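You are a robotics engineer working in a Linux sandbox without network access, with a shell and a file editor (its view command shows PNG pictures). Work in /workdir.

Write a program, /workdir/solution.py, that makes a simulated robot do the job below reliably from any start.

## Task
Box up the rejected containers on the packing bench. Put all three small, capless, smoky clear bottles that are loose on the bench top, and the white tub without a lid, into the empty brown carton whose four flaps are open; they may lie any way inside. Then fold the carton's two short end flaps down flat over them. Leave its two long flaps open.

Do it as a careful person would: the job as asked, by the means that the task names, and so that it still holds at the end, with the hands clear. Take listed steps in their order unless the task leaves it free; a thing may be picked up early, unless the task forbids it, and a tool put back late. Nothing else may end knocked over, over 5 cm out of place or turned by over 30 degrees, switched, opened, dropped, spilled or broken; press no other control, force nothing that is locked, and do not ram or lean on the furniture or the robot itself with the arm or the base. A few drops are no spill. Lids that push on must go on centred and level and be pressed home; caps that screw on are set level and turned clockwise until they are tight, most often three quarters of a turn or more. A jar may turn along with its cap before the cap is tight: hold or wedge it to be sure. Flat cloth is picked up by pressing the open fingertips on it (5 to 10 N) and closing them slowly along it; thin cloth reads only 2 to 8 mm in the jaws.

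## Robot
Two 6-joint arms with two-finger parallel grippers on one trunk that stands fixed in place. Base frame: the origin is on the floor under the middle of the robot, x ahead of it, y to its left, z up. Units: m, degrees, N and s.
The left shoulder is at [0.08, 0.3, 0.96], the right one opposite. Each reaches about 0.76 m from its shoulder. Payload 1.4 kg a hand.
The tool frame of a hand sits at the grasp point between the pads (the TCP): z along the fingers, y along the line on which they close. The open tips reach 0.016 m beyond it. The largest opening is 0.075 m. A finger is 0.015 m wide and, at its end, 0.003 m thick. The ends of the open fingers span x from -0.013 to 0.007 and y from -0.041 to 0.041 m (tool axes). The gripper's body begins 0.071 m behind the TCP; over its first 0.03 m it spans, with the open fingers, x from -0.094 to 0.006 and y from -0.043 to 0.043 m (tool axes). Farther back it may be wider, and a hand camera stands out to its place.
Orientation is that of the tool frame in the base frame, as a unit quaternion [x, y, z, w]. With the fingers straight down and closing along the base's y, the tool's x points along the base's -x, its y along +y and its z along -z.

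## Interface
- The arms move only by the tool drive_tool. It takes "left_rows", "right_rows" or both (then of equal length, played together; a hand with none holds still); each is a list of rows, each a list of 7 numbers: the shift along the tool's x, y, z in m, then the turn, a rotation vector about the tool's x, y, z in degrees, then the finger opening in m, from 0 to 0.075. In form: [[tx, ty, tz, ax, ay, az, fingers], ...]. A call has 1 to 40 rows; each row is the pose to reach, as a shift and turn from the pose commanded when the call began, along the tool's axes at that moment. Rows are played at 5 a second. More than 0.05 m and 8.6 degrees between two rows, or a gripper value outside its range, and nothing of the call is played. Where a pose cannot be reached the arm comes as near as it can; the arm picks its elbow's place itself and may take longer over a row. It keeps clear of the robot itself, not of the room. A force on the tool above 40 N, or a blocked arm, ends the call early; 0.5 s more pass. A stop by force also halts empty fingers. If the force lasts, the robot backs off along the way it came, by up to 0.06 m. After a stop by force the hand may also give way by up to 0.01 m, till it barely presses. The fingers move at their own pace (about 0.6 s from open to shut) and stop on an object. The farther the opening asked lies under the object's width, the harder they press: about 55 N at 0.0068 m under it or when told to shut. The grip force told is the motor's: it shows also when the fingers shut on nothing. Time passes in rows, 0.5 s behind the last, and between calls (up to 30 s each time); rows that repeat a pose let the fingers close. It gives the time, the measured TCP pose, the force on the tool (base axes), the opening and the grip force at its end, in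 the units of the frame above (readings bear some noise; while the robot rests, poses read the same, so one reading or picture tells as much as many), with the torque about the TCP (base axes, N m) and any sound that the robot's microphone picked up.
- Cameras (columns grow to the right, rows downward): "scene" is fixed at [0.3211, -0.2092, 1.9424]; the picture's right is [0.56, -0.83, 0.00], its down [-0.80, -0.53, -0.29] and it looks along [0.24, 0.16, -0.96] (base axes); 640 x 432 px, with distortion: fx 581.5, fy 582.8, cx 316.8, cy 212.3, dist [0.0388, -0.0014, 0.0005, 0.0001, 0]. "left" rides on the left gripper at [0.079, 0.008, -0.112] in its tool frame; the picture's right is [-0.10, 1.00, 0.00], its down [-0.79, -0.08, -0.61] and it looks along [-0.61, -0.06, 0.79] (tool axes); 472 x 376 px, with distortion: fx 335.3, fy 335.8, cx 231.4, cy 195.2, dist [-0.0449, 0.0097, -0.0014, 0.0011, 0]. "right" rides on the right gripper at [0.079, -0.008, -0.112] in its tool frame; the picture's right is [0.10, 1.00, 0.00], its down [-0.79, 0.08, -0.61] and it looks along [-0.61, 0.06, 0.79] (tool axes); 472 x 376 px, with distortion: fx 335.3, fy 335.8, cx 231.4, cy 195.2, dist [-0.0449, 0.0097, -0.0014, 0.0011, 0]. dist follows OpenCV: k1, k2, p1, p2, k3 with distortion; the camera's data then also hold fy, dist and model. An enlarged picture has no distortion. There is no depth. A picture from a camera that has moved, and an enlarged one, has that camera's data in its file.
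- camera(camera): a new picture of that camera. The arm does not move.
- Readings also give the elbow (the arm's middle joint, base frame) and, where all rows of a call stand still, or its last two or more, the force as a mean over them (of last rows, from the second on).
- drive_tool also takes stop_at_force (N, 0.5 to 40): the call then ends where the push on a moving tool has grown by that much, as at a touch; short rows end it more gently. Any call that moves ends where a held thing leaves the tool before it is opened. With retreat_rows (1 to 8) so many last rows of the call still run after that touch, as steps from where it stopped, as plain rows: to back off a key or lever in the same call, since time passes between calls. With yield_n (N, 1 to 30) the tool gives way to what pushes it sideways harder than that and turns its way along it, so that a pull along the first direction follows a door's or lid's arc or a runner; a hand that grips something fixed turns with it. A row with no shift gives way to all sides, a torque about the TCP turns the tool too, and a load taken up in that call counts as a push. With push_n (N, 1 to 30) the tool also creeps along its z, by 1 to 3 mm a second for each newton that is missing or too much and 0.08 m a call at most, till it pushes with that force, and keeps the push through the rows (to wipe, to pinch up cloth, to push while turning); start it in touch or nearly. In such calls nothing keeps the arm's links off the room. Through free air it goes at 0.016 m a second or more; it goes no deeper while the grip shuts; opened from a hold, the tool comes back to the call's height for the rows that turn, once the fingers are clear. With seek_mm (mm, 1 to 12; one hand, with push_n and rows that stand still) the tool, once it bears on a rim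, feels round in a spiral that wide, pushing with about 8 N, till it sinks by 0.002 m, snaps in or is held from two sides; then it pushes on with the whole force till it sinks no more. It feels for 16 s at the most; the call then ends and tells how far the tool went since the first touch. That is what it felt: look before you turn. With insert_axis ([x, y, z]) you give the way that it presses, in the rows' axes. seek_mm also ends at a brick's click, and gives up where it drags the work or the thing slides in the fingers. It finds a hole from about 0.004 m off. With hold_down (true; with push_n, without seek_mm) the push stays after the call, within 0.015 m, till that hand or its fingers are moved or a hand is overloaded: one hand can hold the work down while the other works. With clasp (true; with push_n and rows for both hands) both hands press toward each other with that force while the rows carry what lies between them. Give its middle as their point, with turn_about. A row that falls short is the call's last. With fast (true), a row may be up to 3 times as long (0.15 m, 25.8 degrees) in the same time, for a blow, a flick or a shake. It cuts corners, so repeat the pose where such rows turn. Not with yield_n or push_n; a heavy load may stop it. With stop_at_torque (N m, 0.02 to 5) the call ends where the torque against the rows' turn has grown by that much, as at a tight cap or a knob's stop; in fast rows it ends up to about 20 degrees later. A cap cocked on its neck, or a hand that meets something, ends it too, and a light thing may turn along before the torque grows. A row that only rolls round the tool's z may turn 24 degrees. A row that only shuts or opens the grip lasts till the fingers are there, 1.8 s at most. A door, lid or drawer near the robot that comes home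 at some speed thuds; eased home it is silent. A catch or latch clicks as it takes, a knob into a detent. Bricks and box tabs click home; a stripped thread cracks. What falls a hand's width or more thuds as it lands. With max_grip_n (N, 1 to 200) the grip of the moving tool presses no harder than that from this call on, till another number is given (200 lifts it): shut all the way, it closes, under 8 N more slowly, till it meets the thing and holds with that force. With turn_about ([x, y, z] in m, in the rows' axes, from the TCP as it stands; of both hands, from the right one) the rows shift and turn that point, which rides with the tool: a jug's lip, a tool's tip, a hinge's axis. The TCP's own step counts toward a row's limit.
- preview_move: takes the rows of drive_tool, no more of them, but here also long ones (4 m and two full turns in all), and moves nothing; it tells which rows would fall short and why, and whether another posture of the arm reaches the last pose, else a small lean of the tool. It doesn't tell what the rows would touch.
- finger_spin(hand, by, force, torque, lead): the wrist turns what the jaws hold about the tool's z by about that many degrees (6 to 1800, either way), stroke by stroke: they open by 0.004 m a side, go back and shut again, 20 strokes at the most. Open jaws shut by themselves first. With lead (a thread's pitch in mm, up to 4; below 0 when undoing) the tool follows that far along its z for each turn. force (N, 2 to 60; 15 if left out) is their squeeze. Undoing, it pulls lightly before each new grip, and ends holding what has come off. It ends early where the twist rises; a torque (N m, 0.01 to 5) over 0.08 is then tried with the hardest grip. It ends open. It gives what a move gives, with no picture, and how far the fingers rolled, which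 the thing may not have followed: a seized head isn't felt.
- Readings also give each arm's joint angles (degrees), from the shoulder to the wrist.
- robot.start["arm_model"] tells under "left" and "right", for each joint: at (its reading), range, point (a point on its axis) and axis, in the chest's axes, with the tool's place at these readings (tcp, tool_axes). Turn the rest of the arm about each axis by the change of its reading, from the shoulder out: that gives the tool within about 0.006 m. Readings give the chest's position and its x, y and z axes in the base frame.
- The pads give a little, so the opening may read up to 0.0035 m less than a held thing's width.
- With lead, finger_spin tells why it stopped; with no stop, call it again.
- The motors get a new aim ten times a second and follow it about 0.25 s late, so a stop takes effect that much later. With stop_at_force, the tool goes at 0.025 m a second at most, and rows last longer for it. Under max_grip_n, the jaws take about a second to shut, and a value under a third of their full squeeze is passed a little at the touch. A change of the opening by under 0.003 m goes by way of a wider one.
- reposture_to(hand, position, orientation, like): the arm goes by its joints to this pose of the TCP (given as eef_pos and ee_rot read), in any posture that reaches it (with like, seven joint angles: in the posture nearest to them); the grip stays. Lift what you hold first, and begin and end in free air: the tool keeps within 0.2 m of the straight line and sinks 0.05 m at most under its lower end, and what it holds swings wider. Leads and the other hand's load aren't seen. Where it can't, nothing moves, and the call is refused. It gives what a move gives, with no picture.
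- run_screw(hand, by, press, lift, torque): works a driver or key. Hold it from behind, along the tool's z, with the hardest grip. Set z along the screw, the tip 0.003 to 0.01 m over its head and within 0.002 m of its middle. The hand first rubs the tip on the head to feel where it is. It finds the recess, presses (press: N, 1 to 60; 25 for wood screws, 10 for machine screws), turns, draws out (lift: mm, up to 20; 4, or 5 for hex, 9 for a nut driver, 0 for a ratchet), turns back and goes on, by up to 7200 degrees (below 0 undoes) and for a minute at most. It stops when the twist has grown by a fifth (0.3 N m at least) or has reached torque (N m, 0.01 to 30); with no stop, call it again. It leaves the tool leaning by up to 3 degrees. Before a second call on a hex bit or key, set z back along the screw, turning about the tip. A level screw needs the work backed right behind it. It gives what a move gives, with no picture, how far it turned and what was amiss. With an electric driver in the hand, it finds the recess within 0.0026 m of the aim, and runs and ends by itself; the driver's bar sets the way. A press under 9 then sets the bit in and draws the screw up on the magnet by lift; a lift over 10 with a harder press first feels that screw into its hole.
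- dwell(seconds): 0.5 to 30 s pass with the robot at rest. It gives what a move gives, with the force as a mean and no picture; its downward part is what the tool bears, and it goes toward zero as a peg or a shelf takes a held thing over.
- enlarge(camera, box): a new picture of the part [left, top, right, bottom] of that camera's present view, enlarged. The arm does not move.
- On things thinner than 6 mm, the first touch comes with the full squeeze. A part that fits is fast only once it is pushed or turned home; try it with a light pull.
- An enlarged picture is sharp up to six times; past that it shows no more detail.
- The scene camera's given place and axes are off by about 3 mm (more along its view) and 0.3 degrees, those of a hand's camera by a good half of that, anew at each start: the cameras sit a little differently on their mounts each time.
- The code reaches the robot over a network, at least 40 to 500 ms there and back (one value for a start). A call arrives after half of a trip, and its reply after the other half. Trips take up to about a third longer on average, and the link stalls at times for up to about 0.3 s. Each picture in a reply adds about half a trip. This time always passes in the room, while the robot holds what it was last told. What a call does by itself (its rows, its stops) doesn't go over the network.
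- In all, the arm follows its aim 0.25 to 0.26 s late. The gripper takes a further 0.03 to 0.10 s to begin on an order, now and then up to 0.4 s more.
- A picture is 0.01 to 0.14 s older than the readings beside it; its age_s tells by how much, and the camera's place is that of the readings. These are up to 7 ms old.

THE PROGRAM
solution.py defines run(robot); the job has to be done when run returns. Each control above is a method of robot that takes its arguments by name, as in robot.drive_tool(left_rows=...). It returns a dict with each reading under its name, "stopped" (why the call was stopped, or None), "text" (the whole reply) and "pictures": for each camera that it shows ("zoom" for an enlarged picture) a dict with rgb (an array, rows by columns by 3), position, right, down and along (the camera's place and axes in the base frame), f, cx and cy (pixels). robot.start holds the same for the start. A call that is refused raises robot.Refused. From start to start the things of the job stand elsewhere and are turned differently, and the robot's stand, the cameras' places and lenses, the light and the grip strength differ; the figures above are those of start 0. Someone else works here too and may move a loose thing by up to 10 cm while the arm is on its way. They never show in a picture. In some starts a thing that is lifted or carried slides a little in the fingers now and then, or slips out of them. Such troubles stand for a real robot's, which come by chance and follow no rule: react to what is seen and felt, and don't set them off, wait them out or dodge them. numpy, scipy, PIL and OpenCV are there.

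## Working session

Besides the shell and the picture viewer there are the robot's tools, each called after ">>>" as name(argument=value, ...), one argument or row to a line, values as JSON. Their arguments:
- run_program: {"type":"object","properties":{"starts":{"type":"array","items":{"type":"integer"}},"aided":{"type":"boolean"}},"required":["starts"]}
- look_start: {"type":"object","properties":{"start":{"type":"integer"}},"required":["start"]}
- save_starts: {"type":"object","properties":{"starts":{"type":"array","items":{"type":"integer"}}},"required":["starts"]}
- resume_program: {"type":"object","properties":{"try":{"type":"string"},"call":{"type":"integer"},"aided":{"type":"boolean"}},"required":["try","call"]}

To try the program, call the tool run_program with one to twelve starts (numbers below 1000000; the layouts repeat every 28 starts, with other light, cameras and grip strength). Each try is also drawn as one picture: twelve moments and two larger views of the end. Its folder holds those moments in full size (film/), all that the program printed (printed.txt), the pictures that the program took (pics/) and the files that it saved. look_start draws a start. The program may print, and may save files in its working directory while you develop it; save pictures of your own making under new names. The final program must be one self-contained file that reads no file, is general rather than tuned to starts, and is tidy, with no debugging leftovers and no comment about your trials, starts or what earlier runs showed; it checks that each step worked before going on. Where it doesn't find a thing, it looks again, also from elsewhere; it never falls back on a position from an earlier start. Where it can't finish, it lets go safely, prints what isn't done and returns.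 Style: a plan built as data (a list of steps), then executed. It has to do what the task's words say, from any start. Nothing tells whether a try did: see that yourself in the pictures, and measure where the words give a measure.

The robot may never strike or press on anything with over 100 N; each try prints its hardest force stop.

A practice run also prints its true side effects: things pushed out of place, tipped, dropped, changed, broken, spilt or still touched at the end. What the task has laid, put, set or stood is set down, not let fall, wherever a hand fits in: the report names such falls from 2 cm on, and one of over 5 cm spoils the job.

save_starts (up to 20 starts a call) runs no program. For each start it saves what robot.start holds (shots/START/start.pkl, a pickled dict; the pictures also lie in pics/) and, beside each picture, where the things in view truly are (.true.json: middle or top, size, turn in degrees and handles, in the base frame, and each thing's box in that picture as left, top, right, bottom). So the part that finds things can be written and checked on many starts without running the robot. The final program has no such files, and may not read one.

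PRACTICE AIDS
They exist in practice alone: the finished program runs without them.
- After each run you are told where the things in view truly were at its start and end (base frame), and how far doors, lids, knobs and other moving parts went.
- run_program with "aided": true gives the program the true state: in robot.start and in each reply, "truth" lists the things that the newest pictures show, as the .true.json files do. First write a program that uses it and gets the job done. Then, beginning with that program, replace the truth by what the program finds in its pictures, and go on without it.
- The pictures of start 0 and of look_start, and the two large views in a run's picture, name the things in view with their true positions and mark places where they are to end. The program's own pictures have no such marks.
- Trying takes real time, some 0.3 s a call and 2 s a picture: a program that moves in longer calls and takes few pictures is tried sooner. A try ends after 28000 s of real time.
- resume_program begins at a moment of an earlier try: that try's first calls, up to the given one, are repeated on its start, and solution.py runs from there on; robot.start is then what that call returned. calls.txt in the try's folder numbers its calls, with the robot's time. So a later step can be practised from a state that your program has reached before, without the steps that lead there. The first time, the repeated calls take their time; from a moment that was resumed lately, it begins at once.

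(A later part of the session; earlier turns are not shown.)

>>> run_program(
  starts=[320,321,322,323,324,325,326,327],
  aided=false,
)

```text
start 320: the program ran to its end; ended at 305 s after 115 calls; force stops 0; side effects: none; picture: runs/035_start320/film.png
truly, at the start (base frame, m): retained sample bottle middle [0.597, -0.269, 0.862], turned 63.0 degrees; bench carton middle [0.604, -0.028, 0.871], turned 95.0 degrees; retained sample bottle middle [0.57, 0.22, 0.862], turned -172.0 degrees; cracked bottle middle [0.625, -0.432, 0.862], turned -106.0 degrees; small tub middle [0.511, 0.369, 0.869], turned 98.0 degrees; bench carton first short flap middle [0.591, 0.133, 0.968], turned to 100.0 degrees (shut 0.0, open 115.0); bench carton second short flap middle [0.617, -0.192, 0.968], turned to 103.0 degrees (shut 0.0, open 115.0); bench carton first long flap middle [0.487, -0.037, 0.973], turned to 106.0 degrees (shut 0.0, open 115.0); tool drawer middle [0.624, -0.4, 0.695], slid to 0.0 (shut 0.0, open 0.36); bench carton second long flap middle [0.723, -0.018, 0.972], turned to 109.0 degrees (shut 0.0, open 115.0)
truly, at the end (base frame, m): retained sample bottle middle [0.595, 0.005, 0.868], turned 110.0 degrees; bench carton middle [0.604, -0.028, 0.871], turned 95.0 degrees; retained sample bottle middle [0.59, -0.046, 0.868], turned 134.0 degrees; cracked bottle middle [0.61, 0.069, 0.868], turned -42.0 degrees; small tub middle [0.652, -0.017, 0.875], turned 68.0 degrees; bench carton first short flap middle [0.596, 0.076, 0.92], turned to -0.0 degrees (shut 0.0, open 115.0); bench carton second short flap middle [0.613, -0.132, 0.92], turned to -0.0 degrees (shut 0.0, open 115.0); bench carton first long flap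 middle [0.487, -0.037, 0.973], turned to 106.1 degrees (shut 0.0, open 115.0)
truly, parts that move: bench carton first short flap turns from 0 (shut) to 115 (open) degrees: 100 at the start, -0 to 100 on the way, -0 at the end; bench carton second short flap turns from 0 (shut) to 115 (open) degrees: 103 at the start, -0 to 103 on the way, -0 at the end; bench carton first long flap turns from 0 (shut) to 115 (open) degrees: 106 at the start, 106 to 106.1 on the way, 106.1 at the end; tool drawer slides from 0 (shut) to 360 (open) mm: 0 at the start, 0 to 0 on the way, 0 at the end; bench carton second long flap turns from 0 (shut) to 115 (open) degrees: 109 at the start, 109 to 109.2 on the way, 109.2 at the end; scale tare button slides from 0 (shut) to 5 (open) mm: -0 at the start, -0 to -0 on the way, -0 at the end; packed carton second short flap turns from 0 (shut) to 115 (open) degrees: -0 at the start, -0 to -0 on the way, -0 at the end; packed carton first long flap turns from 0 (shut) to 115 (open) degrees: 3.7 at the start, 3.7 to 3.7 on the way, 3.7 at the end
The containers are in the carton and its short flaps are down.

start 321: the program ran to its end; ended at 283 s after 122 calls; force stops 0; side effects: none; picture: runs/035_start321/film.png
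truly, at the start (base frame, m): retained sample bottle middle [0.612, -0.322, 0.862], turned -17.0 degrees; bench carton middle [0.65, 0.0, 0.871], turned -90.0 degrees; retained sample bottle middle [0.761, 0.338, 0.862], turned -123.0 degrees; cracked bottle middle [0.717, -0.269, 0.862], turned -16.0 degrees; small tub middle [0.629, 0.244, 0.869], turned -68.0 degrees; bench carton first short flap middle [0.65, -0.162, 0.968], turned to 100.0 degrees (shut 0.0, open 115.0); bench carton second short flap middle [0.65, 0.164, 0.968], turned to 103.0 degrees (shut 0.0, open 115.0); bench carton second long flap middle [0.53, 0.0, 0.972], turned to 109.0 degrees (shut 0.0, open 115.0); tool drawer middle [0.674, -0.4, 0.695], slid to 0.0 (shut 0.0, open 0.36)
truly, at the end (base frame, m): retained sample bottle middle [0.703, -0.055, 0.868], turned -20.0 degrees; bench carton middle [0.65, 0.0, 0.871], turned -90.0 degrees; retained sample bottle middle [0.627, -0.034, 0.868], turned 161.0 degrees; cracked bottle middle [0.62, 0.029, 0.868], turned 44.0 degrees; small tub middle [0.701, 0.012, 0.875], turned -55.0 degrees; bench carton first short flap middle [0.65, -0.104, 0.92], turned to -0.0 degrees (shut 0.0, open 115.0); bench carton second short flap middle [0.65, 0.104, 0.92], turned to -0.0 degrees (shut 0.0, open 115.0)
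truly, parts that move: bench carton first short flap turns from 0 (shut) to 115 (open) degrees: 100 at the start, -0 to 100 on the way, -0 at the end; bench carton second short flap turns from 0 (shut) to 115 (open) degrees: 103 at the start, -0 to 103 on the way, -0 at the end; bench carton second long flap turns from 0 (shut) to 115 (open) degrees: 109 at the start, 109 to 109.1 on the way, 109.1 at the end; tool drawer slides from 0 (shut) to 360 (open) mm: 0 at the start, 0 to 0 on the way, 0 at the end; bench carton first long flap turns from 0 (shut) to 115 (open) degrees: 106 at the start, 106 to 106.1 on the way, 106.1 at the end; scale tare button slides from 0 (shut) to 5 (open) mm: -0 at the start, -0 to -0 on the way, -0 at the end; packed carton first long flap turns from 0 (shut) to 115 (open) degrees: 3.7 at the start, 3.7 to 3.7 on the way, 3.7 at the end; packed carton second short flap turns from 0 (shut) to 115 (open) degrees: -0 at the start, -0 to -0 on the way, -0 at the end
pack container 1 of 4: the bottle is no longer where it was
The containers are in the carton and its short flaps are down.

start 322: the program ran to its end; ended at 317 s after 114 calls; force stops 0; side effects: none; picture: runs/035_start322/film.png
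truly, at the start (base frame, m): retained sample bottle middle [0.64, -0.433, 0.862], turned -100.0 degrees; bench carton middle [0.587, -0.025, 0.871], turned 86.0 degrees; retained sample bottle middle [0.547, 0.187, 0.862], turned 114.0 degrees; cracked bottle middle [0.541, -0.321, 0.862], turned 46.0 degrees; small tub middle [0.564, 0.428, 0.869], turned -163.0 degrees; bench carton first short flap middle [0.597, 0.136, 0.968], turned to 100.0 degrees (shut 0.0, open 115.0); bench carton second short flap middle [0.576, -0.189, 0.968], turned to 103.0 degrees (shut 0.0, open 115.0); bench carton first long flap middle [0.47, -0.017, 0.973], turned to 106.0 degrees (shut 0.0, open 115.0); tool drawer middle [0.624, -0.45, 0.695], slid to 0.0 (shut 0.0, open 0.36); packed carton first long flap middle [0.817, 0.418, 0.928], turned to 3.7 degrees (shut 0.0, open 115.0)
truly, at the end (base frame, m): retained sample bottle middle [0.565, 0.018, 0.868], turned 13.0 degrees; bench carton middle [0.587, -0.025, 0.871], turned 86.0 degrees; retained sample bottle middle [0.582, -0.064, 0.868], turned 102.0 degrees; cracked bottle middle [0.644, 0.026, 0.868], turned 106.0 degrees; small tub middle [0.628, -0.038, 0.875], turned 138.0 degrees; bench carton first short flap middle [0.594, 0.079, 0.92], turned to -0.0 degrees (shut 0.0, open 115.0); bench carton second short flap middle [0.58, -0.129, 0.92], turned to -0.0 degrees (shut 0.0, open 115.0); bench carton first long flap middle [0.47, -0.017, 0.973], turned to 106.2 degrees (shut 0.0, open 115.0)
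truly, parts that move: bench carton first short flap turns from 0 (shut) to 115 (open) degrees: 100 at the start, -0 to 100 on the way, -0 at the end; bench carton second short flap turns from 0 (shut) to 115 (open) degrees: 103 at the start, -0 to 103.1 on the way, -0 at the end; bench carton first long flap turns from 0 (shut) to 115 (open) degrees: 106 at the start, 106 to 106.2 on the way, 106.2 at the end; tool drawer slides from 0 (shut) to 360 (open) mm: 0 at the start, 0 to 0 on the way, 0 at the end; packed carton first long flap turns from 0 (shut) to 115 (open) degrees: 3.7 at the start, 3.7 to 3.7 on the way, 3.7 at the end; bench carton second long flap turns from 0 (shut) to 115 (open) degrees: 109 at the start, 109 to 109.2 on the way, 109.2 at the end; packed carton second short flap turns from 0 (shut) to 115 (open) degrees: -0 at the start, -0 to -0 on the way, -0 at the end; packed carton second long flap turns from 0 (shut) to 115 (open) degrees: 6.7 at the start, 6.7 to 6.7 on the way, 6.7 at the end
The containers are in the carton and its short flaps are down.

start 323: the program ran to its end; ended at 340 s after 152 calls; force stops 0; side effects: none; picture: runs/035_start323/film.png
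truly, at the start (base frame, m): retained sample bottle middle [0.659, -0.298, 0.862], turned 164.0 degrees; bench carton middle [0.603, 0.024, 0.871], turned 95.0 degrees; retained sample bottle middle [0.597, 0.272, 0.862], turned -76.0 degrees; cracked bottle middle [0.56, -0.498, 0.862], turned -55.0 degrees; small tub middle [0.595, 0.358, 0.869], turned -79.0 degrees; bench carton first short flap middle [0.588, 0.185, 0.968], turned to 100.0 degrees (shut 0.0, open 115.0); bench carton second short flap middle [0.618, -0.14, 0.968], turned to 103.0 degrees (shut 0.0, open 115.0); tool drawer middle [0.624, -0.4, 0.695], slid to 0.0 (shut 0.0, open 0.36); bench carton first long flap middle [0.486, 0.013, 0.973], turned to 106.0 degrees (shut 0.0, open 115.0); bench carton second long flap middle [0.722, 0.035, 0.972], turned to 109.0 degrees (shut 0.0, open 115.0)
truly, at the end (base frame, m): retained sample bottle middle [0.665, -0.034, 0.868], turned -169.0 degrees; bench carton middle [0.603, 0.024, 0.871], turned 95.0 degrees; retained sample bottle middle [0.602, -0.062, 0.868], turned -145.0 degrees; cracked bottle middle [0.588, 0.041, 0.848], turned -16.0 degrees; small tub middle [0.657, 0.044, 0.875], turned -102.0 degrees; bench carton first short flap middle [0.594, 0.128, 0.92], turned to -0.0 degrees (shut 0.0, open 115.0); bench carton second short flap middle [0.613, -0.08, 0.92], turned to -0.0 degrees (shut 0.0, open 115.0); bench carton first long flap middle [0.486, 0.013, 0.973], turned to 106.1 degrees (shut 0.0, open 115.0)
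truly, parts that move: bench carton first short flap turns from 0 (shut) to 115 (open) degrees: 100 at the start, -0 to 100 on the way, -0 at the end; bench carton second short flap turns from 0 (shut) to 115 (open) degrees: 103 at the start, -0 to 103 on the way, -0 at the end; tool drawer slides from 0 (shut) to 360 (open) mm: 0 at the start, 0 to 0 on the way, 0 at the end; bench carton first long flap turns from 0 (shut) to 115 (open) degrees: 106 at the start, 106 to 106.1 on the way, 106.1 at the end; bench carton second long flap turns from 0 (shut) to 115 (open) degrees: 109 at the start, 109 to 109.2 on the way, 109.2 at the end; scale tare button slides from 0 (shut) to 5 (open) mm: -0 at the start, -0 to -0 on the way, -0 at the end; packed carton first long flap turns from 0 (shut) to 115 (open) degrees: 3.7 at the start, 3.7 to 3.7 on the way, 3.7 at the end; print button slides from 0 (shut) to 5 (open) mm: -0 at the start, -0 to -0 on the way, -0 at the end
pack container 1 of 4: the bottle is no longer where it was
pack container 2 of 4: a move ended early: stopped in row 9 (right hand): the held thing left the tool; the commanded pose is now the measured one
pack container 4 of 4: the bottle is no longer where it was
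The containers are in the carton and its short flaps are down.

start 324: the program ran to its end; ended at 279 s after 115 calls; force stops 0; side effects: none; picture: runs/035_start324/film.png
truly, at the start (base frame, m): retained sample bottle middle [0.509, -0.406, 0.862], turned -164.0 degrees; bench carton middle [0.556, -0.133, 0.871], turned 91.0 degrees; retained sample bottle middle [0.558, 0.297, 0.862], turned -66.0 degrees; cracked bottle middle [0.536, -0.488, 0.862], turned 68.0 degrees; small tub middle [0.625, 0.45, 0.869], turned 119.0 degrees; bench carton first short flap middle [0.554, 0.029, 0.968], turned to 100.0 degrees (shut 0.0, open 115.0); bench carton second short flap middle [0.558, -0.297, 0.968], turned to 103.0 degrees (shut 0.0, open 115.0); tool drawer middle [0.624, -0.45, 0.695], slid to 0.0 (shut 0.0, open 0.36); packed carton first long flap middle [0.817, 0.418, 0.928], turned to 3.7 degrees (shut 0.0, open 115.0); bench carton first long flap middle [0.439, -0.134, 0.973], turned to 106.0 degrees (shut 0.0, open 115.0)
truly, at the end (base frame, m): retained sample bottle middle [0.536, -0.065, 0.868], turned -36.0 degrees; bench carton middle [0.556, -0.133, 0.871], turned 91.0 degrees; retained sample bottle middle [0.523, -0.162, 0.868], turned -143.0 degrees; cracked bottle middle [0.602, -0.067, 0.868], turned 161.0 degrees; small tub middle [0.582, -0.131, 0.875], turned 55.0 degrees; bench carton first short flap middle [0.555, -0.029, 0.92], turned to -0.0 degrees (shut 0.0, open 115.0); bench carton second short flap middle [0.557, -0.237, 0.92], turned to -0.0 degrees (shut 0.0, open 115.0); bench carton first long flap middle [0.439, -0.134, 0.973], turned to 106.1 degrees (shut 0.0, open 115.0)
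truly, parts that move: bench carton first short flap turns from 0 (shut) to 115 (open) degrees: 100 at the start, -0 to 100 on the way, -0 at the end; bench carton second short flap turns from 0 (shut) to 115 (open) degrees: 103 at the start, -0 to 103 on the way, -0 at the end; tool drawer slides from 0 (shut) to 360 (open) mm: 0 at the start, 0 to 0 on the way, 0 at the end; packed carton first long flap turns from 0 (shut) to 115 (open) degrees: 3.7 at the start, 3.7 to 3.7 on the way, 3.7 at the end; bench carton first long flap turns from 0 (shut) to 115 (open) degrees: 106 at the start, 106 to 106.1 on the way, 106.1 at the end; bench carton second long flap turns from 0 (shut) to 115 (open) degrees: 109 at the start, 109 to 109.2 on the way, 109.2 at the end; scale tare button slides from 0 (shut) to 5 (open) mm: -0 at the start, -0 to -0 on the way, -0 at the end; packed carton second short flap turns from 0 (shut) to 115 (open) degrees: -0 at the start, -0 to -0 on the way, -0 at the end
The containers are in the carton and its short flaps are down.

start 325: the program ran to its end; ended at 278 s after 117 calls; force stops 0; side effects: none; picture: runs/035_start325/film.png
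truly, at the start (base frame, m): retained sample bottle middle [0.674, -0.202, 0.862], turned 19.0 degrees; bench carton middle [0.6, 0.0, 0.871], turned -90.0 degrees; retained sample bottle middle [0.64, 0.345, 0.862], turned 149.0 degrees; cracked bottle middle [0.525, -0.217, 0.862], turned 100.0 degrees; small tub middle [0.572, 0.221, 0.869], turned 22.0 degrees; bench carton first short flap middle [0.6, -0.162, 0.968], turned to 100.0 degrees (shut 0.0, open 115.0); bench carton second short flap middle [0.6, 0.164, 0.968], turned to 103.0 degrees (shut 0.0, open 115.0); tool drawer middle [0.624, -0.4, 0.695], slid to 0.0 (shut 0.0, open 0.36); bench carton second long flap middle [0.48, 0.0, 0.972], turned to 109.0 degrees (shut 0.0, open 115.0); bench carton first long flap middle [0.717, 0.0, 0.973], turned to 106.0 degrees (shut 0.0, open 115.0)
truly, at the end (base frame, m): retained sample bottle middle [0.586, 0.06, 0.868], turned 39.0 degrees; bench carton middle [0.6, 0.0, 0.871], turned -90.0 degrees; retained sample bottle middle [0.634, -0.068, 0.868], turned 94.0 degrees; cracked bottle middle [0.638, 0.023, 0.868], turned 83.0 degrees; small tub middle [0.584, 0.005, 0.875], turned 24.0 degrees; bench carton first short flap middle [0.6, -0.104, 0.92], turned to -0.0 degrees (shut 0.0, open 115.0); bench carton second short flap middle [0.6, 0.104, 0.92], turned to -0.0 degrees (shut 0.0, open 115.0)
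truly, parts that move: bench carton first short flap turns from 0 (shut) to 115 (open) degrees: 100 at the start, -0 to 100 on the way, -0 at the end; bench carton second short flap turns from 0 (shut) to 115 (open) degrees: 103 at the start, -0 to 103 on the way, -0 at the end; tool drawer slides from 0 (shut) to 360 (open) mm: 0 at the start, 0 to 0 on the way, 0 at the end; bench carton second long flap turns from 0 (shut) to 115 (open) degrees: 109 at the start, 109 to 109.2 on the way, 109.2 at the end; bench carton first long flap turns from 0 (shut) to 115 (open) degrees: 106 at the start, 106 to 106.1 on the way, 106.1 at the end; packed carton first long flap turns from 0 (shut) to 115 (open) degrees: 3.7 at the start, 3.7 to 3.7 on the way, 3.7 at the end; packed carton second short flap turns from 0 (shut) to 115 (open) degrees: -0 at the start, -0 to -0 on the way, -0 at the end; packed carton second long flap turns from 0 (shut) to 115 (open) degrees: 6.7 at the start, 6.7 to 6.7 on the way, 6.7 at the end
The containers are in the carton and its short flaps are down.

start 326: the program ran to its end; ended at 280 s after 123 calls; force stops 0; side effects: none; picture: runs/035_start326/film.png
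truly, at the start (base frame, m): retained sample bottle middle [0.557, -0.344, 0.862], turned 157.0 degrees; bench carton middle [0.596, -0.003, 0.871], turned 94.0 degrees; retained sample bottle middle [0.661, 0.216, 0.862], turned 47.0 degrees; cracked bottle middle [0.637, -0.392, 0.862], turned 105.0 degrees; small tub middle [0.607, 0.315, 0.869], turned 95.0 degrees; bench carton first short flap middle [0.584, 0.158, 0.968], turned to 100.0 degrees (shut 0.0, open 115.0); bench carton second short flap middle [0.609, -0.167, 0.968], turned to 103.0 degrees (shut 0.0, open 115.0); bench carton first long flap middle [0.479, -0.012, 0.973], turned to 106.0 degrees (shut 0.0, open 115.0); tool drawer middle [0.624, -0.45, 0.695], slid to 0.0 (shut 0.0, open 0.36); packed carton first long flap middle [0.817, 0.418, 0.928], turned to 3.7 degrees (shut 0.0, open 115.0); bench carton second long flap middle [0.715, 0.006, 0.972], turned to 109.0 degrees (shut 0.0, open 115.0)
truly, at the end (base frame, m): retained sample bottle middle [0.599, 0.063, 0.868], turned -106.0 degrees; bench carton middle [0.596, -0.003, 0.871], turned 94.0 degrees; retained sample bottle middle [0.575, -0.055, 0.868], turned 39.0 degrees; cracked bottle middle [0.646, 0.009, 0.868], turned 167.0 degrees; small tub middle [0.575, -0.001, 0.875], turned 36.0 degrees; bench carton first short flap middle [0.588, 0.101, 0.92], turned to -0.0 degrees (shut 0.0, open 115.0); bench carton second short flap middle [0.604, -0.107, 0.92], turned to -0.0 degrees (shut 0.0, open 115.0); bench carton first long flap middle [0.479, -0.012, 0.973], turned to 106.1 degrees (shut 0.0, open 115.0)
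truly, parts that move: bench carton first short flap turns from 0 (shut) to 115 (open) degrees: 100 at the start, -0 to 100 on the way, -0 at the end; bench carton second short flap turns from 0 (shut) to 115 (open) degrees: 103 at the start, -0 to 103 on the way, -0 at the end; bench carton first long flap turns from 0 (shut) to 115 (open) degrees: 106 at the start, 106 to 106.1 on the way, 106.1 at the end; tool drawer slides from 0 (shut) to 360 (open) mm: 0 at the start, 0 to 0 on the way, 0 at the end; packed carton first long flap turns from 0 (shut) to 115 (open) degrees: 3.7 at the start, 3.7 to 3.7 on the way, 3.7 at the end; bench carton second long flap turns from 0 (shut) to 115 (open) degrees: 109 at the start, 109 to 109.2 on the way, 109.2 at the end; scale tare button slides from 0 (shut) to 5 (open) mm: -0 at the start, -0 to -0 on the way, -0 at the end; packed carton second short flap turns from 0 (shut) to 115 (open) degrees: -0 at the start, -0 to -0 on the way, -0 at the end
pack container 1 of 4: the bottle is no longer where it was
The containers are in the carton and its short flaps are down.

start 327: the program ran to its end; ended at 399 s after 146 calls; force stops 0; side effects: none; picture: runs/035_start327/film.png
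truly, at the start (base frame, m): retained sample bottle middle [0.718, -0.26, 0.862], turned -75.0 degrees; bench carton middle [0.65, 0.0, 0.871], turned -90.0 degrees; retained sample bottle middle [0.654, 0.247, 0.862], turned -163.0 degrees; cracked bottle middle [0.679, -0.447, 0.862], turned -93.0 degrees; small tub middle [0.585, 0.412, 0.869], turned 142.0 degrees; bench carton first short flap middle [0.65, -0.162, 0.968], turned to 100.0 degrees (shut 0.0, open 115.0); bench carton second short flap middle [0.65, 0.164, 0.968], turned to 103.0 degrees (shut 0.0, open 115.0); bench carton second long flap middle [0.53, 0.0, 0.972], turned to 109.0 degrees (shut 0.0, open 115.0); tool drawer middle [0.674, -0.4, 0.695], slid to 0.0 (shut 0.0, open 0.36)
truly, at the end (base frame, m): retained sample bottle middle [0.636, 0.01, 0.868], turned -6.0 degrees; bench carton middle [0.65, -0.001, 0.871], turned -90.0 degrees; retained sample bottle middle [0.643, -0.036, 0.868], turned 135.0 degrees; cracked bottle middle [0.699, -0.048, 0.868], turned -47.0 degrees; bench carton first short flap middle [0.65, -0.105, 0.92], turned to -0.0 degrees (shut 0.0, open 115.0); bench carton second short flap middle [0.651, 0.103, 0.926], turned to 7.3 degrees (shut 0.0, open 115.0)
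truly, parts that move: bench carton first short flap turns from 0 (shut) to 115 (open) degrees: 100 at the start, -0 to 100 on the way, -0 at the end; bench carton second short flap turns from 0 (shut) to 115 (open) degrees: 103 at the start, 6.8 to 103 on the way, 7.3 at the end; bench carton second long flap turns from 0 (shut) to 115 (open) degrees: 109 at the start, 109 to 109.3 on the way, 109.3 at the end; tool drawer slides from 0 (shut) to 360 (open) mm: 0 at the start, 0 to 0 on the way, 0 at the end; bench carton first long flap turns from 0 (shut) to 115 (open) degrees: 106 at the start, 106 to 106.3 on the way, 106.3 at the end; packed carton first long flap turns from 0 (shut) to 115 (open) degrees: 3.7 at the start, 3.7 to 3.7 on the way, 3.7 at the end; packed carton second short flap turns from 0 (shut) to 115 (open) degrees: -0 at the start, -0 to -0 on the way, -0 at the end; print button slides from 0 (shut) to 5 (open) mm: -0 at the start, -0 to -0 on the way, -0 at the end
fold the short flaps: a short flap is not flat
fold the short flaps: a short flap is not flat
fold the short flaps: a short flap is not flat
Not done: fold the short flaps
```

>>> run_program(
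  starts=[328,329,330,331,332,333,334,335],
  aided=false,
)

```text
start 328: the program ran to its end; ended at 298 s after 119 calls; force stops 0; side effects: none; picture: runs/036_start328/film.png
truly, at the start (base frame, m): retained sample bottle middle [0.636, -0.318, 0.862], turned 108.0 degrees; bench carton middle [0.593, -0.029, 0.871], turned 88.0 degrees; retained sample bottle middle [0.67, 0.183, 0.862], turned 18.0 degrees; cracked bottle middle [0.592, -0.401, 0.862], turned 86.0 degrees; small tub middle [0.679, 0.28, 0.869], turned -1.0 degrees; bench carton first short flap middle [0.599, 0.133, 0.968], turned to 100.0 degrees (shut 0.0, open 115.0); bench carton second short flap middle [0.586, -0.193, 0.968], turned to 103.0 degrees (shut 0.0, open 115.0); bench carton first long flap middle [0.476, -0.024, 0.973], turned to 106.0 degrees (shut 0.0, open 115.0); tool drawer middle [0.624, -0.4, 0.695], slid to 0.0 (shut 0.0, open 0.36); bench carton second long flap middle [0.713, -0.034, 0.972], turned to 109.0 degrees (shut 0.0, open 115.0)
truly, at the end (base frame, m): retained sample bottle middle [0.631, 0.025, 0.868], turned 147.0 degrees; bench carton middle [0.593, -0.029, 0.871], turned 88.0 degrees; retained sample bottle middle [0.582, -0.087, 0.868], turned 14.0 degrees; cracked bottle middle [0.583, 0.059, 0.868], turned 174.0 degrees; small tub middle [0.59, -0.02, 0.875], turned -76.0 degrees; bench carton first short flap middle [0.597, 0.075, 0.92], turned to -0.0 degrees (shut 0.0, open 115.0); bench carton second short flap middle [0.589, -0.133, 0.92], turned to -0.0 degrees (shut 0.0, open 115.0); bench carton first long flap middle [0.476, -0.024, 0.973], turned to 106.1 degrees (shut 0.0, open 115.0)
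truly, parts that move: bench carton first short flap turns from 0 (shut) to 115 (open) degrees: 100 at the start, -0 to 100 on the way, -0 at the end; bench carton second short flap turns from 0 (shut) to 115 (open) degrees: 103 at the start, -0 to 103 on the way, -0 at the end; bench carton first long flap turns from 0 (shut) to 115 (open) degrees: 106 at the start, 106 to 106.1 on the way, 106.1 at the end; tool drawer slides from 0 (shut) to 360 (open) mm: 0 at the start, 0 to 0 on the way, 0 at the end; bench carton second long flap turns from 0 (shut) to 115 (open) degrees: 109 at the start, 109 to 109.2 on the way, 109.2 at the end; packed carton first long flap turns from 0 (shut) to 115 (open) degrees: 3.7 at the start, 3.7 to 3.7 on the way, 3.7 at the end; packed carton second short flap turns from 0 (shut) to 115 (open) degrees: -0 at the start, -0 to -0 on the way, -0 at the end; packed carton second long flap turns from 0 (shut) to 115 (open) degrees: 6.7 at the start, 6.7 to 6.7 on the way, 6.7 at the end
The containers are in the carton and its short flaps are down.

start 329: the program ran to its end; ended at 297 s after 126 calls; force stops 0; side effects: none; picture: runs/036_start329/film.png
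truly, at the start (base frame, m): retained sample bottle middle [0.64, -0.2, 0.862], turned 48.0 degrees; bench carton middle [0.592, 0.042, 0.871], turned 87.0 degrees; retained sample bottle middle [0.604, 0.282, 0.862], turned -43.0 degrees; cracked bottle middle [0.67, -0.356, 0.862], turned -159.0 degrees; small tub middle [0.514, 0.465, 0.869], turned -98.0 degrees; bench carton first short flap middle [0.601, 0.203, 0.968], turned to 100.0 degrees (shut 0.0, open 115.0); bench carton second short flap middle [0.583, -0.122, 0.968], turned to 103.0 degrees (shut 0.0, open 115.0); bench carton first long flap middle [0.475, 0.049, 0.973], turned to 106.0 degrees (shut 0.0, open 115.0); tool drawer middle [0.624, -0.4, 0.695], slid to 0.0 (shut 0.0, open 0.36); bench carton second long flap middle [0.711, 0.035, 0.972], turned to 109.0 degrees (shut 0.0, open 115.0)
truly, at the end (base frame, m): retained sample bottle middle [0.571, 0.063, 0.868], turned 96.0 degrees; bench carton middle [0.592, 0.042, 0.871], turned 87.0 degrees; retained sample bottle middle [0.577, -0.009, 0.868], turned -103.0 degrees; cracked bottle middle [0.644, -0.026, 0.868], turned -140.0 degrees; small tub middle [0.643, 0.055, 0.875], turned -142.0 degrees; bench carton first short flap middle [0.598, 0.146, 0.92], turned to -0.0 degrees (shut 0.0, open 115.0); bench carton second short flap middle [0.586, -0.062, 0.92], turned to -0.0 degrees (shut 0.0, open 115.0); bench carton first long flap middle [0.475, 0.049, 0.973], turned to 106.1 degrees (shut 0.0, open 115.0)
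truly, parts that move: bench carton first short flap turns from 0 (shut) to 115 (open) degrees: 100 at the start, -0 to 100 on the way, -0 at the end; bench carton second short flap turns from 0 (shut) to 115 (open) degrees: 103 at the start, -0 to 103 on the way, -0 at the end; bench carton first long flap turns from 0 (shut) to 115 (open) degrees: 106 at the start, 106 to 106.1 on the way, 106.1 at the end; tool drawer slides from 0 (shut) to 360 (open) mm: 0 at the start, 0 to 0 on the way, 0 at the end; bench carton second long flap turns from 0 (shut) to 115 (open) degrees: 109 at the start, 109 to 109.1 on the way, 109.1 at the end; packed carton first long flap turns from 0 (shut) to 115 (open) degrees: 3.7 at the start, 3.7 to 3.7 on the way, 3.7 at the end; packed carton second short flap turns from 0 (shut) to 115 (open) degrees: -0 at the start, -0 to -0 on the way, -0 at the end; packed carton second long flap turns from 0 (shut) to 115 (open) degrees: 6.7 at the start, 6.7 to 6.7 on the way, 6.7 at the end
pack container 1 of 4: the bottle is no longer where it was
The containers are in the carton and its short flaps are down.

start 330: the program ran to its end; ended at 267 s after 114 calls; force stops 0; side effects: none; picture: runs/036_start330/film.png
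truly, at the start (base frame, m): retained sample bottle middle [0.549, -0.259, 0.862], turned 172.0 degrees; bench carton middle [0.6, 0.0, 0.871], turned -90.0 degrees; retained sample bottle middle [0.575, 0.296, 0.862], turned 45.0 degrees; cracked bottle middle [0.616, -0.423, 0.862], turned 159.0 degrees; small tub middle [0.615, 0.389, 0.869], turned 79.0 degrees; bench carton first short flap middle [0.6, -0.162, 0.968], turned to 100.0 degrees (shut 0.0, open 115.0); bench carton second short flap middle [0.6, 0.164, 0.968], turned to 103.0 degrees (shut 0.0, open 115.0); tool drawer middle [0.624, -0.4, 0.695], slid to 0.0 (shut 0.0, open 0.36); bench carton second long flap middle [0.48, 0.0, 0.972], turned to 109.0 degrees (shut 0.0, open 115.0); bench carton first long flap middle [0.717, 0.0, 0.973], turned to 106.0 degrees (shut 0.0, open 115.0)
truly, at the end (base frame, m): retained sample bottle middle [0.6, 0.073, 0.868], turned -127.0 degrees; bench carton middle [0.6, 0.0, 0.871], turned -90.0 degrees; retained sample bottle middle [0.618, -0.064, 0.868], turned -17.0 degrees; cracked bottle middle [0.569, 0.028, 0.868], turned -110.0 degrees; small tub middle [0.645, 0.024, 0.875], turned 30.0 degrees; bench carton first short flap middle [0.6, -0.104, 0.92], turned to -0.0 degrees (shut 0.0, open 115.0); bench carton second short flap middle [0.6, 0.104, 0.92], turned to -0.0 degrees (shut 0.0, open 115.0); bench carton second long flap middle [0.48, 0.0, 0.972], turned to 109.1 degrees (shut 0.0, open 115.0)
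truly, parts that move: bench carton first short flap turns from 0 (shut) to 115 (open) degrees: 100 at the start, -0 to 100 on the way, -0 at the end; bench carton second short flap turns from 0 (shut) to 115 (open) degrees: 103 at the start, -0 to 103 on the way, -0 at the end; tool drawer slides from 0 (shut) to 360 (open) mm: 0 at the start, 0 to 0 on the way, 0 at the end; bench carton second long flap turns from 0 (shut) to 115 (open) degrees: 109 at the start, 109 to 109.1 on the way, 109.1 at the end; bench carton first long flap turns from 0 (shut) to 115 (open) degrees: 106 at the start, 106 to 106.1 on the way, 106.1 at the end; packed carton first long flap turns from 0 (shut) to 115 (open) degrees: 3.7 at the start, 3.7 to 3.7 on the way, 3.7 at the end; packed carton second short flap turns from 0 (shut) to 115 (open) degrees: -0 at the start, -0 to -0 on the way, -0 at the end; packed carton second long flap turns from 0 (shut) to 115 (open) degrees: 6.7 at the start, 6.7 to 6.7 on the way, 6.7 at the end
The containers are in the carton and its short flaps are down.

start 331: the program ran to its end; ended at 287 s after 123 calls; force stops 0; side effects: none; picture: runs/036_start331/film.png
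truly, at the start (base frame, m): retained sample bottle middle [0.726, -0.2, 0.862], turned 140.0 degrees; bench carton middle [0.65, 0.0, 0.871], turned -90.0 degrees; retained sample bottle middle [0.686, 0.288, 0.862], turned -159.0 degrees; cracked bottle middle [0.673, -0.493, 0.862], turned 118.0 degrees; small tub middle [0.687, 0.389, 0.869], turned -45.0 degrees; bench carton first short flap middle [0.65, -0.162, 0.968], turned to 100.0 degrees (shut 0.0, open 115.0); bench carton second short flap middle [0.65, 0.164, 0.968], turned to 103.0 degrees (shut 0.0, open 115.0); bench carton second long flap middle [0.53, 0.0, 0.972], turned to 109.0 degrees (shut 0.0, open 115.0); tool drawer middle [0.674, -0.4, 0.695], slid to 0.0 (shut 0.0, open 0.36)
truly, at the end (base frame, m): retained sample bottle middle [0.694, -0.095, 0.868], turned 106.0 degrees; bench carton middle [0.65, 0.0, 0.871], turned -90.0 degrees; retained sample bottle middle [0.621, -0.012, 0.868], turned 134.0 degrees; cracked bottle middle [0.597, -0.101, 0.868], turned 176.0 degrees; small tub middle [0.683, 0.002, 0.875], turned -96.0 degrees; bench carton first short flap middle [0.65, -0.104, 0.92], turned to -0.0 degrees (shut 0.0, open 115.0); bench carton second short flap middle [0.65, 0.104, 0.92], turned to -0.0 degrees (shut 0.0, open 115.0)
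truly, parts that move: bench carton first short flap turns from 0 (shut) to 115 (open) degrees: 100 at the start, -0 to 100 on the way, -0 at the end; bench carton second short flap turns from 0 (shut) to 115 (open) degrees: 103 at the start, -0 to 103 on the way, -0 at the end; bench carton second long flap turns from 0 (shut) to 115 (open) degrees: 109 at the start, 109 to 109.1 on the way, 109.1 at the end; tool drawer slides from 0 (shut) to 360 (open) mm: 0 at the start, 0 to 0 on the way, 0 at the end; bench carton first long flap turns from 0 (shut) to 115 (open) degrees: 106 at the start, 106 to 106.1 on the way, 106.1 at the end; packed carton first long flap turns from 0 (shut) to 115 (open) degrees: 3.7 at the start, 3.7 to 3.7 on the way, 3.7 at the end; packed carton second short flap turns from 0 (shut) to 115 (open) degrees: -0 at the start, -0 to -0 on the way, -0 at the end; packed carton second long flap turns from 0 (shut) to 115 (open) degrees: 6.7 at the start, 6.7 to 6.7 on the way, 6.7 at the end
The containers are in the carton and its short flaps are down.

start 332: the program ran to its end; ended at 258 s after 136 calls; force stops 0; side effects: none; picture: runs/036_start332/film.png
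truly, at the start (base frame, m): retained sample bottle middle [0.709, -0.279, 0.862], turned -119.0 degrees; bench carton middle [0.639, 0.041, 0.871], turned 82.0 degrees; retained sample bottle middle [0.74, 0.355, 0.862], turned 10.0 degrees; cracked bottle middle [0.586, -0.423, 0.862], turned -138.0 degrees; small tub middle [0.596, 0.318, 0.869], turned 133.0 degrees; bench carton first short flap middle [0.663, 0.201, 0.968], turned to 100.0 degrees (shut 0.0, open 115.0); bench carton second short flap middle [0.615, -0.121, 0.968], turned to 103.0 degrees (shut 0.0, open 115.0); bench carton first long flap middle [0.523, 0.058, 0.973], turned to 106.0 degrees (shut 0.0, open 115.0); tool drawer middle [0.674, -0.4, 0.695], slid to 0.0 (shut 0.0, open 0.36)
truly, at the end (base frame, m): retained sample bottle middle [0.761, -0.185, 0.842], turned -44.0 degrees; bench carton middle [0.639, 0.041, 0.871], turned 81.0 degrees; retained sample bottle middle [0.714, 0.109, 0.868], turned -27.0 degrees; cracked bottle middle [0.585, -0.06, 0.868], turned -88.0 degrees; small tub middle [0.643, 0.053, 0.875], turned 132.0 degrees; bench carton first short flap middle [0.663, 0.201, 0.968], turned to 100.0 degrees (shut 0.0, open 115.0); bench carton second short flap middle [0.615, -0.121, 0.968], turned to 103.0 degrees (shut 0.0, open 115.0); bench carton first long flap middle [0.523, 0.058, 0.973], turned to 106.0 degrees (shut 0.0, open 115.0)
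truly, parts that move: bench carton first short flap turns from 0 (shut) to 115 (open) degrees: 100 at the start, 100 to 100 on the way, 100 at the end; bench carton second short flap turns from 0 (shut) to 115 (open) degrees: 103 at the start, 103 to 103 on the way, 103 at the end; bench carton first long flap turns from 0 (shut) to 115 (open) degrees: 106 at the start, 106 to 106 on the way, 106 at the end; tool drawer slides from 0 (shut) to 360 (open) mm: 0 at the start, 0 to 0 on the way, 0 at the end; bench carton second long flap turns from 0 (shut) to 115 (open) degrees: 109 at the start, 109 to 109 on the way, 109 at the end; packed carton first long flap turns from 0 (shut) to 115 (open) degrees: 3.7 at the start, 3.7 to 3.7 on the way, 3.7 at the end; packed carton second short flap turns from 0 (shut) to 115 (open) degrees: -0 at the start, -0 to -0 on the way, -0 at the end; packed carton second long flap turns from 0 (shut) to 115 (open) degrees: 6.7 at the start, 6.7 to 6.7 on the way, 6.7 at the end
pack container 1 of 4: the tub is no longer where it was
pack container 1 of 4: a move ended early: stopped in row 14 (right hand): the held thing left the tool; the commanded pose is now the measured one
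pack container 3 of 4: the tub is no longer where it was
pack container 4 of 4: no further container is in sight and within reach
pack container 4 of 4: no further container is in sight and within reach
pack container 4 of 4: no further container is in sight and within reach
pack container 4 of 4: no further container is in sight and within reach
pack container 4 of 4: no further container is in sight and within reach
pack container 4 of 4: no further container is in sight and within reach
Not done: pack container 4 of 4; fold the short flaps

start 333: the program ran to its end; ended at 278 s after 119 calls; force stops 0; side effects: none; picture: runs/036_start333/film.png
truly, at the start (base frame, m): retained sample bottle middle [0.56, -0.311, 0.862], turned 43.0 degrees; bench carton middle [0.6, 0.0, 0.871], turned -90.0 degrees; retained sample bottle middle [0.703, 0.357, 0.862], turned 126.0 degrees; cracked bottle middle [0.636, -0.438, 0.862], turned 18.0 degrees; small tub middle [0.691, 0.439, 0.869], turned 99.0 degrees; bench carton first short flap middle [0.6, -0.162, 0.968], turned to 100.0 degrees (shut 0.0, open 115.0); bench carton second short flap middle [0.6, 0.164, 0.968], turned to 103.0 degrees (shut 0.0, open 115.0); bench carton second long flap middle [0.48, 0.0, 0.972], turned to 109.0 degrees (shut 0.0, open 115.0); tool drawer middle [0.624, -0.4, 0.695], slid to 0.0 (shut 0.0, open 0.36); bench carton first long flap middle [0.717, 0.0, 0.973], turned to 106.0 degrees (shut 0.0, open 115.0)
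truly, at the end (base frame, m): retained sample bottle middle [0.601, 0.049, 0.868], turned 103.0 degrees; bench carton middle [0.6, 0.0, 0.871], turned -90.0 degrees; retained sample bottle middle [0.595, -0.039, 0.868], turned 32.0 degrees; cracked bottle middle [0.648, -0.073, 0.868], turned 46.0 degrees; small tub middle [0.647, 0.018, 0.875], turned 56.0 degrees; bench carton first short flap middle [0.6, -0.104, 0.92], turned to -0.0 degrees (shut 0.0, open 115.0); bench carton second short flap middle [0.6, 0.104, 0.92], turned to -0.0 degrees (shut 0.0, open 115.0); bench carton second long flap middle [0.48, 0.0, 0.972], turned to 109.2 degrees (shut 0.0, open 115.0)
truly, parts that move: bench carton first short flap turns from 0 (shut) to 115 (open) degrees: 100 at the start, -0 to 100 on the way, -0 at the end; bench carton second short flap turns from 0 (shut) to 115 (open) degrees: 103 at the start, -0 to 103 on the way, -0 at the end; bench carton second long flap turns from 0 (shut) to 115 (open) degrees: 109 at the start, 109 to 109.2 on the way, 109.2 at the end; tool drawer slides from 0 (shut) to 360 (open) mm: 0 at the start, 0 to 0 on the way, 0 at the end; bench carton first long flap turns from 0 (shut) to 115 (open) degrees: 106 at the start, 106 to 106.1 on the way, 106.1 at the end; packed carton first long flap turns from 0 (shut) to 115 (open) degrees: 3.7 at the start, 3.7 to 3.7 on the way, 3.7 at the end; packed carton second short flap turns from 0 (shut) to 115 (open) degrees: -0 at the start, -0 to -0 on the way, -0 at the end; print button slides from 0 (shut) to 5 (open) mm: -0 at the start, -0 to -0 on the way, -0 at the end
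The containers are in the carton and its short flaps are down.

start 334: the program ran to its end; ended at 328 s after 120 calls; force stops 0; side effects: none; picture: runs/036_start334/film.png
truly, at the start (base frame, m): retained sample bottle middle [0.57, -0.313, 0.862], turned -18.0 degrees; bench carton middle [0.629, -0.01, 0.871], turned -86.0 degrees; retained sample bottle middle [0.71, 0.257, 0.862], turned 141.0 degrees; cracked bottle middle [0.738, -0.302, 0.862], turned -147.0 degrees; small tub middle [0.73, 0.406, 0.869], turned -100.0 degrees; bench carton first short flap middle [0.641, -0.171, 0.968], turned to 100.0 degrees (shut 0.0, open 115.0); bench carton second short flap middle [0.617, 0.154, 0.968], turned to 103.0 degrees (shut 0.0, open 115.0); bench carton second long flap middle [0.51, -0.019, 0.972], turned to 109.0 degrees (shut 0.0, open 115.0); tool drawer middle [0.674, -0.4, 0.695], slid to 0.0 (shut 0.0, open 0.36)
truly, at the end (base frame, m): retained sample bottle middle [0.614, 0.015, 0.868], turned 63.0 degrees; bench carton middle [0.629, -0.01, 0.871], turned -86.0 degrees; retained sample bottle middle [0.604, -0.039, 0.868], turned 70.0 degrees; cracked bottle middle [0.698, -0.077, 0.868], turned -111.0 degrees; small tub middle [0.672, 0.015, 0.875], turned -146.0 degrees; bench carton first short flap middle [0.637, -0.114, 0.92], turned to -0.0 degrees (shut 0.0, open 115.0); bench carton second short flap middle [0.621, 0.094, 0.92], turned to -0.0 degrees (shut 0.0, open 115.0)
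truly, parts that move: bench carton first short flap turns from 0 (shut) to 115 (open) degrees: 100 at the start, -0 to 100 on the way, -0 at the end; bench carton second short flap turns from 0 (shut) to 115 (open) degrees: 103 at the start, -0 to 103 on the way, -0 at the end; bench carton second long flap turns from 0 (shut) to 115 (open) degrees: 109 at the start, 109 to 109.1 on the way, 109.1 at the end; tool drawer slides from 0 (shut) to 360 (open) mm: 0 at the start, 0 to 0 on the way, 0 at the end; bench carton first long flap turns from 0 (shut) to 115 (open) degrees: 106 at the start, 106 to 106.1 on the way, 106.1 at the end; packed carton first long flap turns from 0 (shut) to 115 (open) degrees: 3.7 at the start, 3.7 to 3.7 on the way, 3.7 at the end; packed carton second short flap turns from 0 (shut) to 115 (open) degrees: -0 at the start, -0 to -0 on the way, -0 at the end; print button slides from 0 (shut) to 5 (open) mm: -0 at the start, -0 to -0 on the way, -0 at the end
The containers are in the carton and its short flaps are down.

start 335: the program ran to its end; ended at 302 s after 116 calls; force stops 0; side effects: none; picture: runs/036_start335/film.png
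truly, at the start (base frame, m): retained sample bottle middle [0.579, -0.251, 0.862], turned 36.0 degrees; bench carton middle [0.6, -0.05, 0.871], turned -90.0 degrees; retained sample bottle middle [0.503, 0.186, 0.862], turned 180.0 degrees; cracked bottle middle [0.687, -0.343, 0.862], turned 26.0 degrees; small tub middle [0.678, 0.262, 0.869], turned 87.0 degrees; bench carton first short flap middle [0.6, -0.212, 0.968], turned to 100.0 degrees (shut 0.0, open 115.0); bench carton second short flap middle [0.6, 0.114, 0.968], turned to 103.0 degrees (shut 0.0, open 115.0); bench carton second long flap middle [0.48, -0.05, 0.972], turned to 109.0 degrees (shut 0.0, open 115.0); tool drawer middle [0.624, -0.45, 0.695], slid to 0.0 (shut 0.0, open 0.36); bench carton first long flap middle [0.717, -0.05, 0.973], turned to 106.0 degrees (shut 0.0, open 115.0); packed carton first long flap middle [0.817, 0.418, 0.928], turned to 3.7 degrees (shut 0.0, open 115.0)
truly, at the end (base frame, m): retained sample bottle middle [0.583, 0.023, 0.868], turned 34.0 degrees; bench carton middle [0.6, -0.05, 0.871], turned -90.0 degrees; retained sample bottle middle [0.581, -0.075, 0.868], turned 108.0 degrees; cracked bottle middle [0.586, -0.028, 0.868], turned 96.0 degrees; small tub middle [0.644, -0.051, 0.875], turned 55.0 degrees; bench carton first short flap middle [0.6, -0.154, 0.92], turned to -0.0 degrees (shut 0.0, open 115.0); bench carton second short flap middle [0.6, 0.054, 0.92], turned to -0.0 degrees (shut 0.0, open 115.0); bench carton second long flap middle [0.48, -0.05, 0.972], turned to 109.2 degrees (shut 0.0, open 115.0)
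truly, parts that move: bench carton first short flap turns from 0 (shut) to 115 (open) degrees: 100 at the start, -0 to 100 on the way, -0 at the end; bench carton second short flap turns from 0 (shut) to 115 (open) degrees: 103 at the start, -0 to 103 on the way, -0 at the end; bench carton second long flap turns from 0 (shut) to 115 (open) degrees: 109 at the start, 109 to 109.2 on the way, 109.2 at the end; tool drawer slides from 0 (shut) to 360 (open) mm: 0 at the start, 0 to 0 on the way, 0 at the end; bench carton first long flap turns from 0 (shut) to 115 (open) degrees: 106 at the start, 106 to 106.2 on the way, 106.2 at the end; packed carton first long flap turns from 0 (shut) to 115 (open) degrees: 3.7 at the start, 3.7 to 3.7 on the way, 3.7 at the end; packed carton second short flap turns from 0 (shut) to 115 (open) degrees: -0 at the start, -0 to -0 on the way, -0 at the end; packed carton second long flap turns from 0 (shut) to 115 (open) degrees: 6.7 at the start, 6.7 to 6.7 on the way, 6.7 at the end
The containers are in the carton and its short flaps are down.
```

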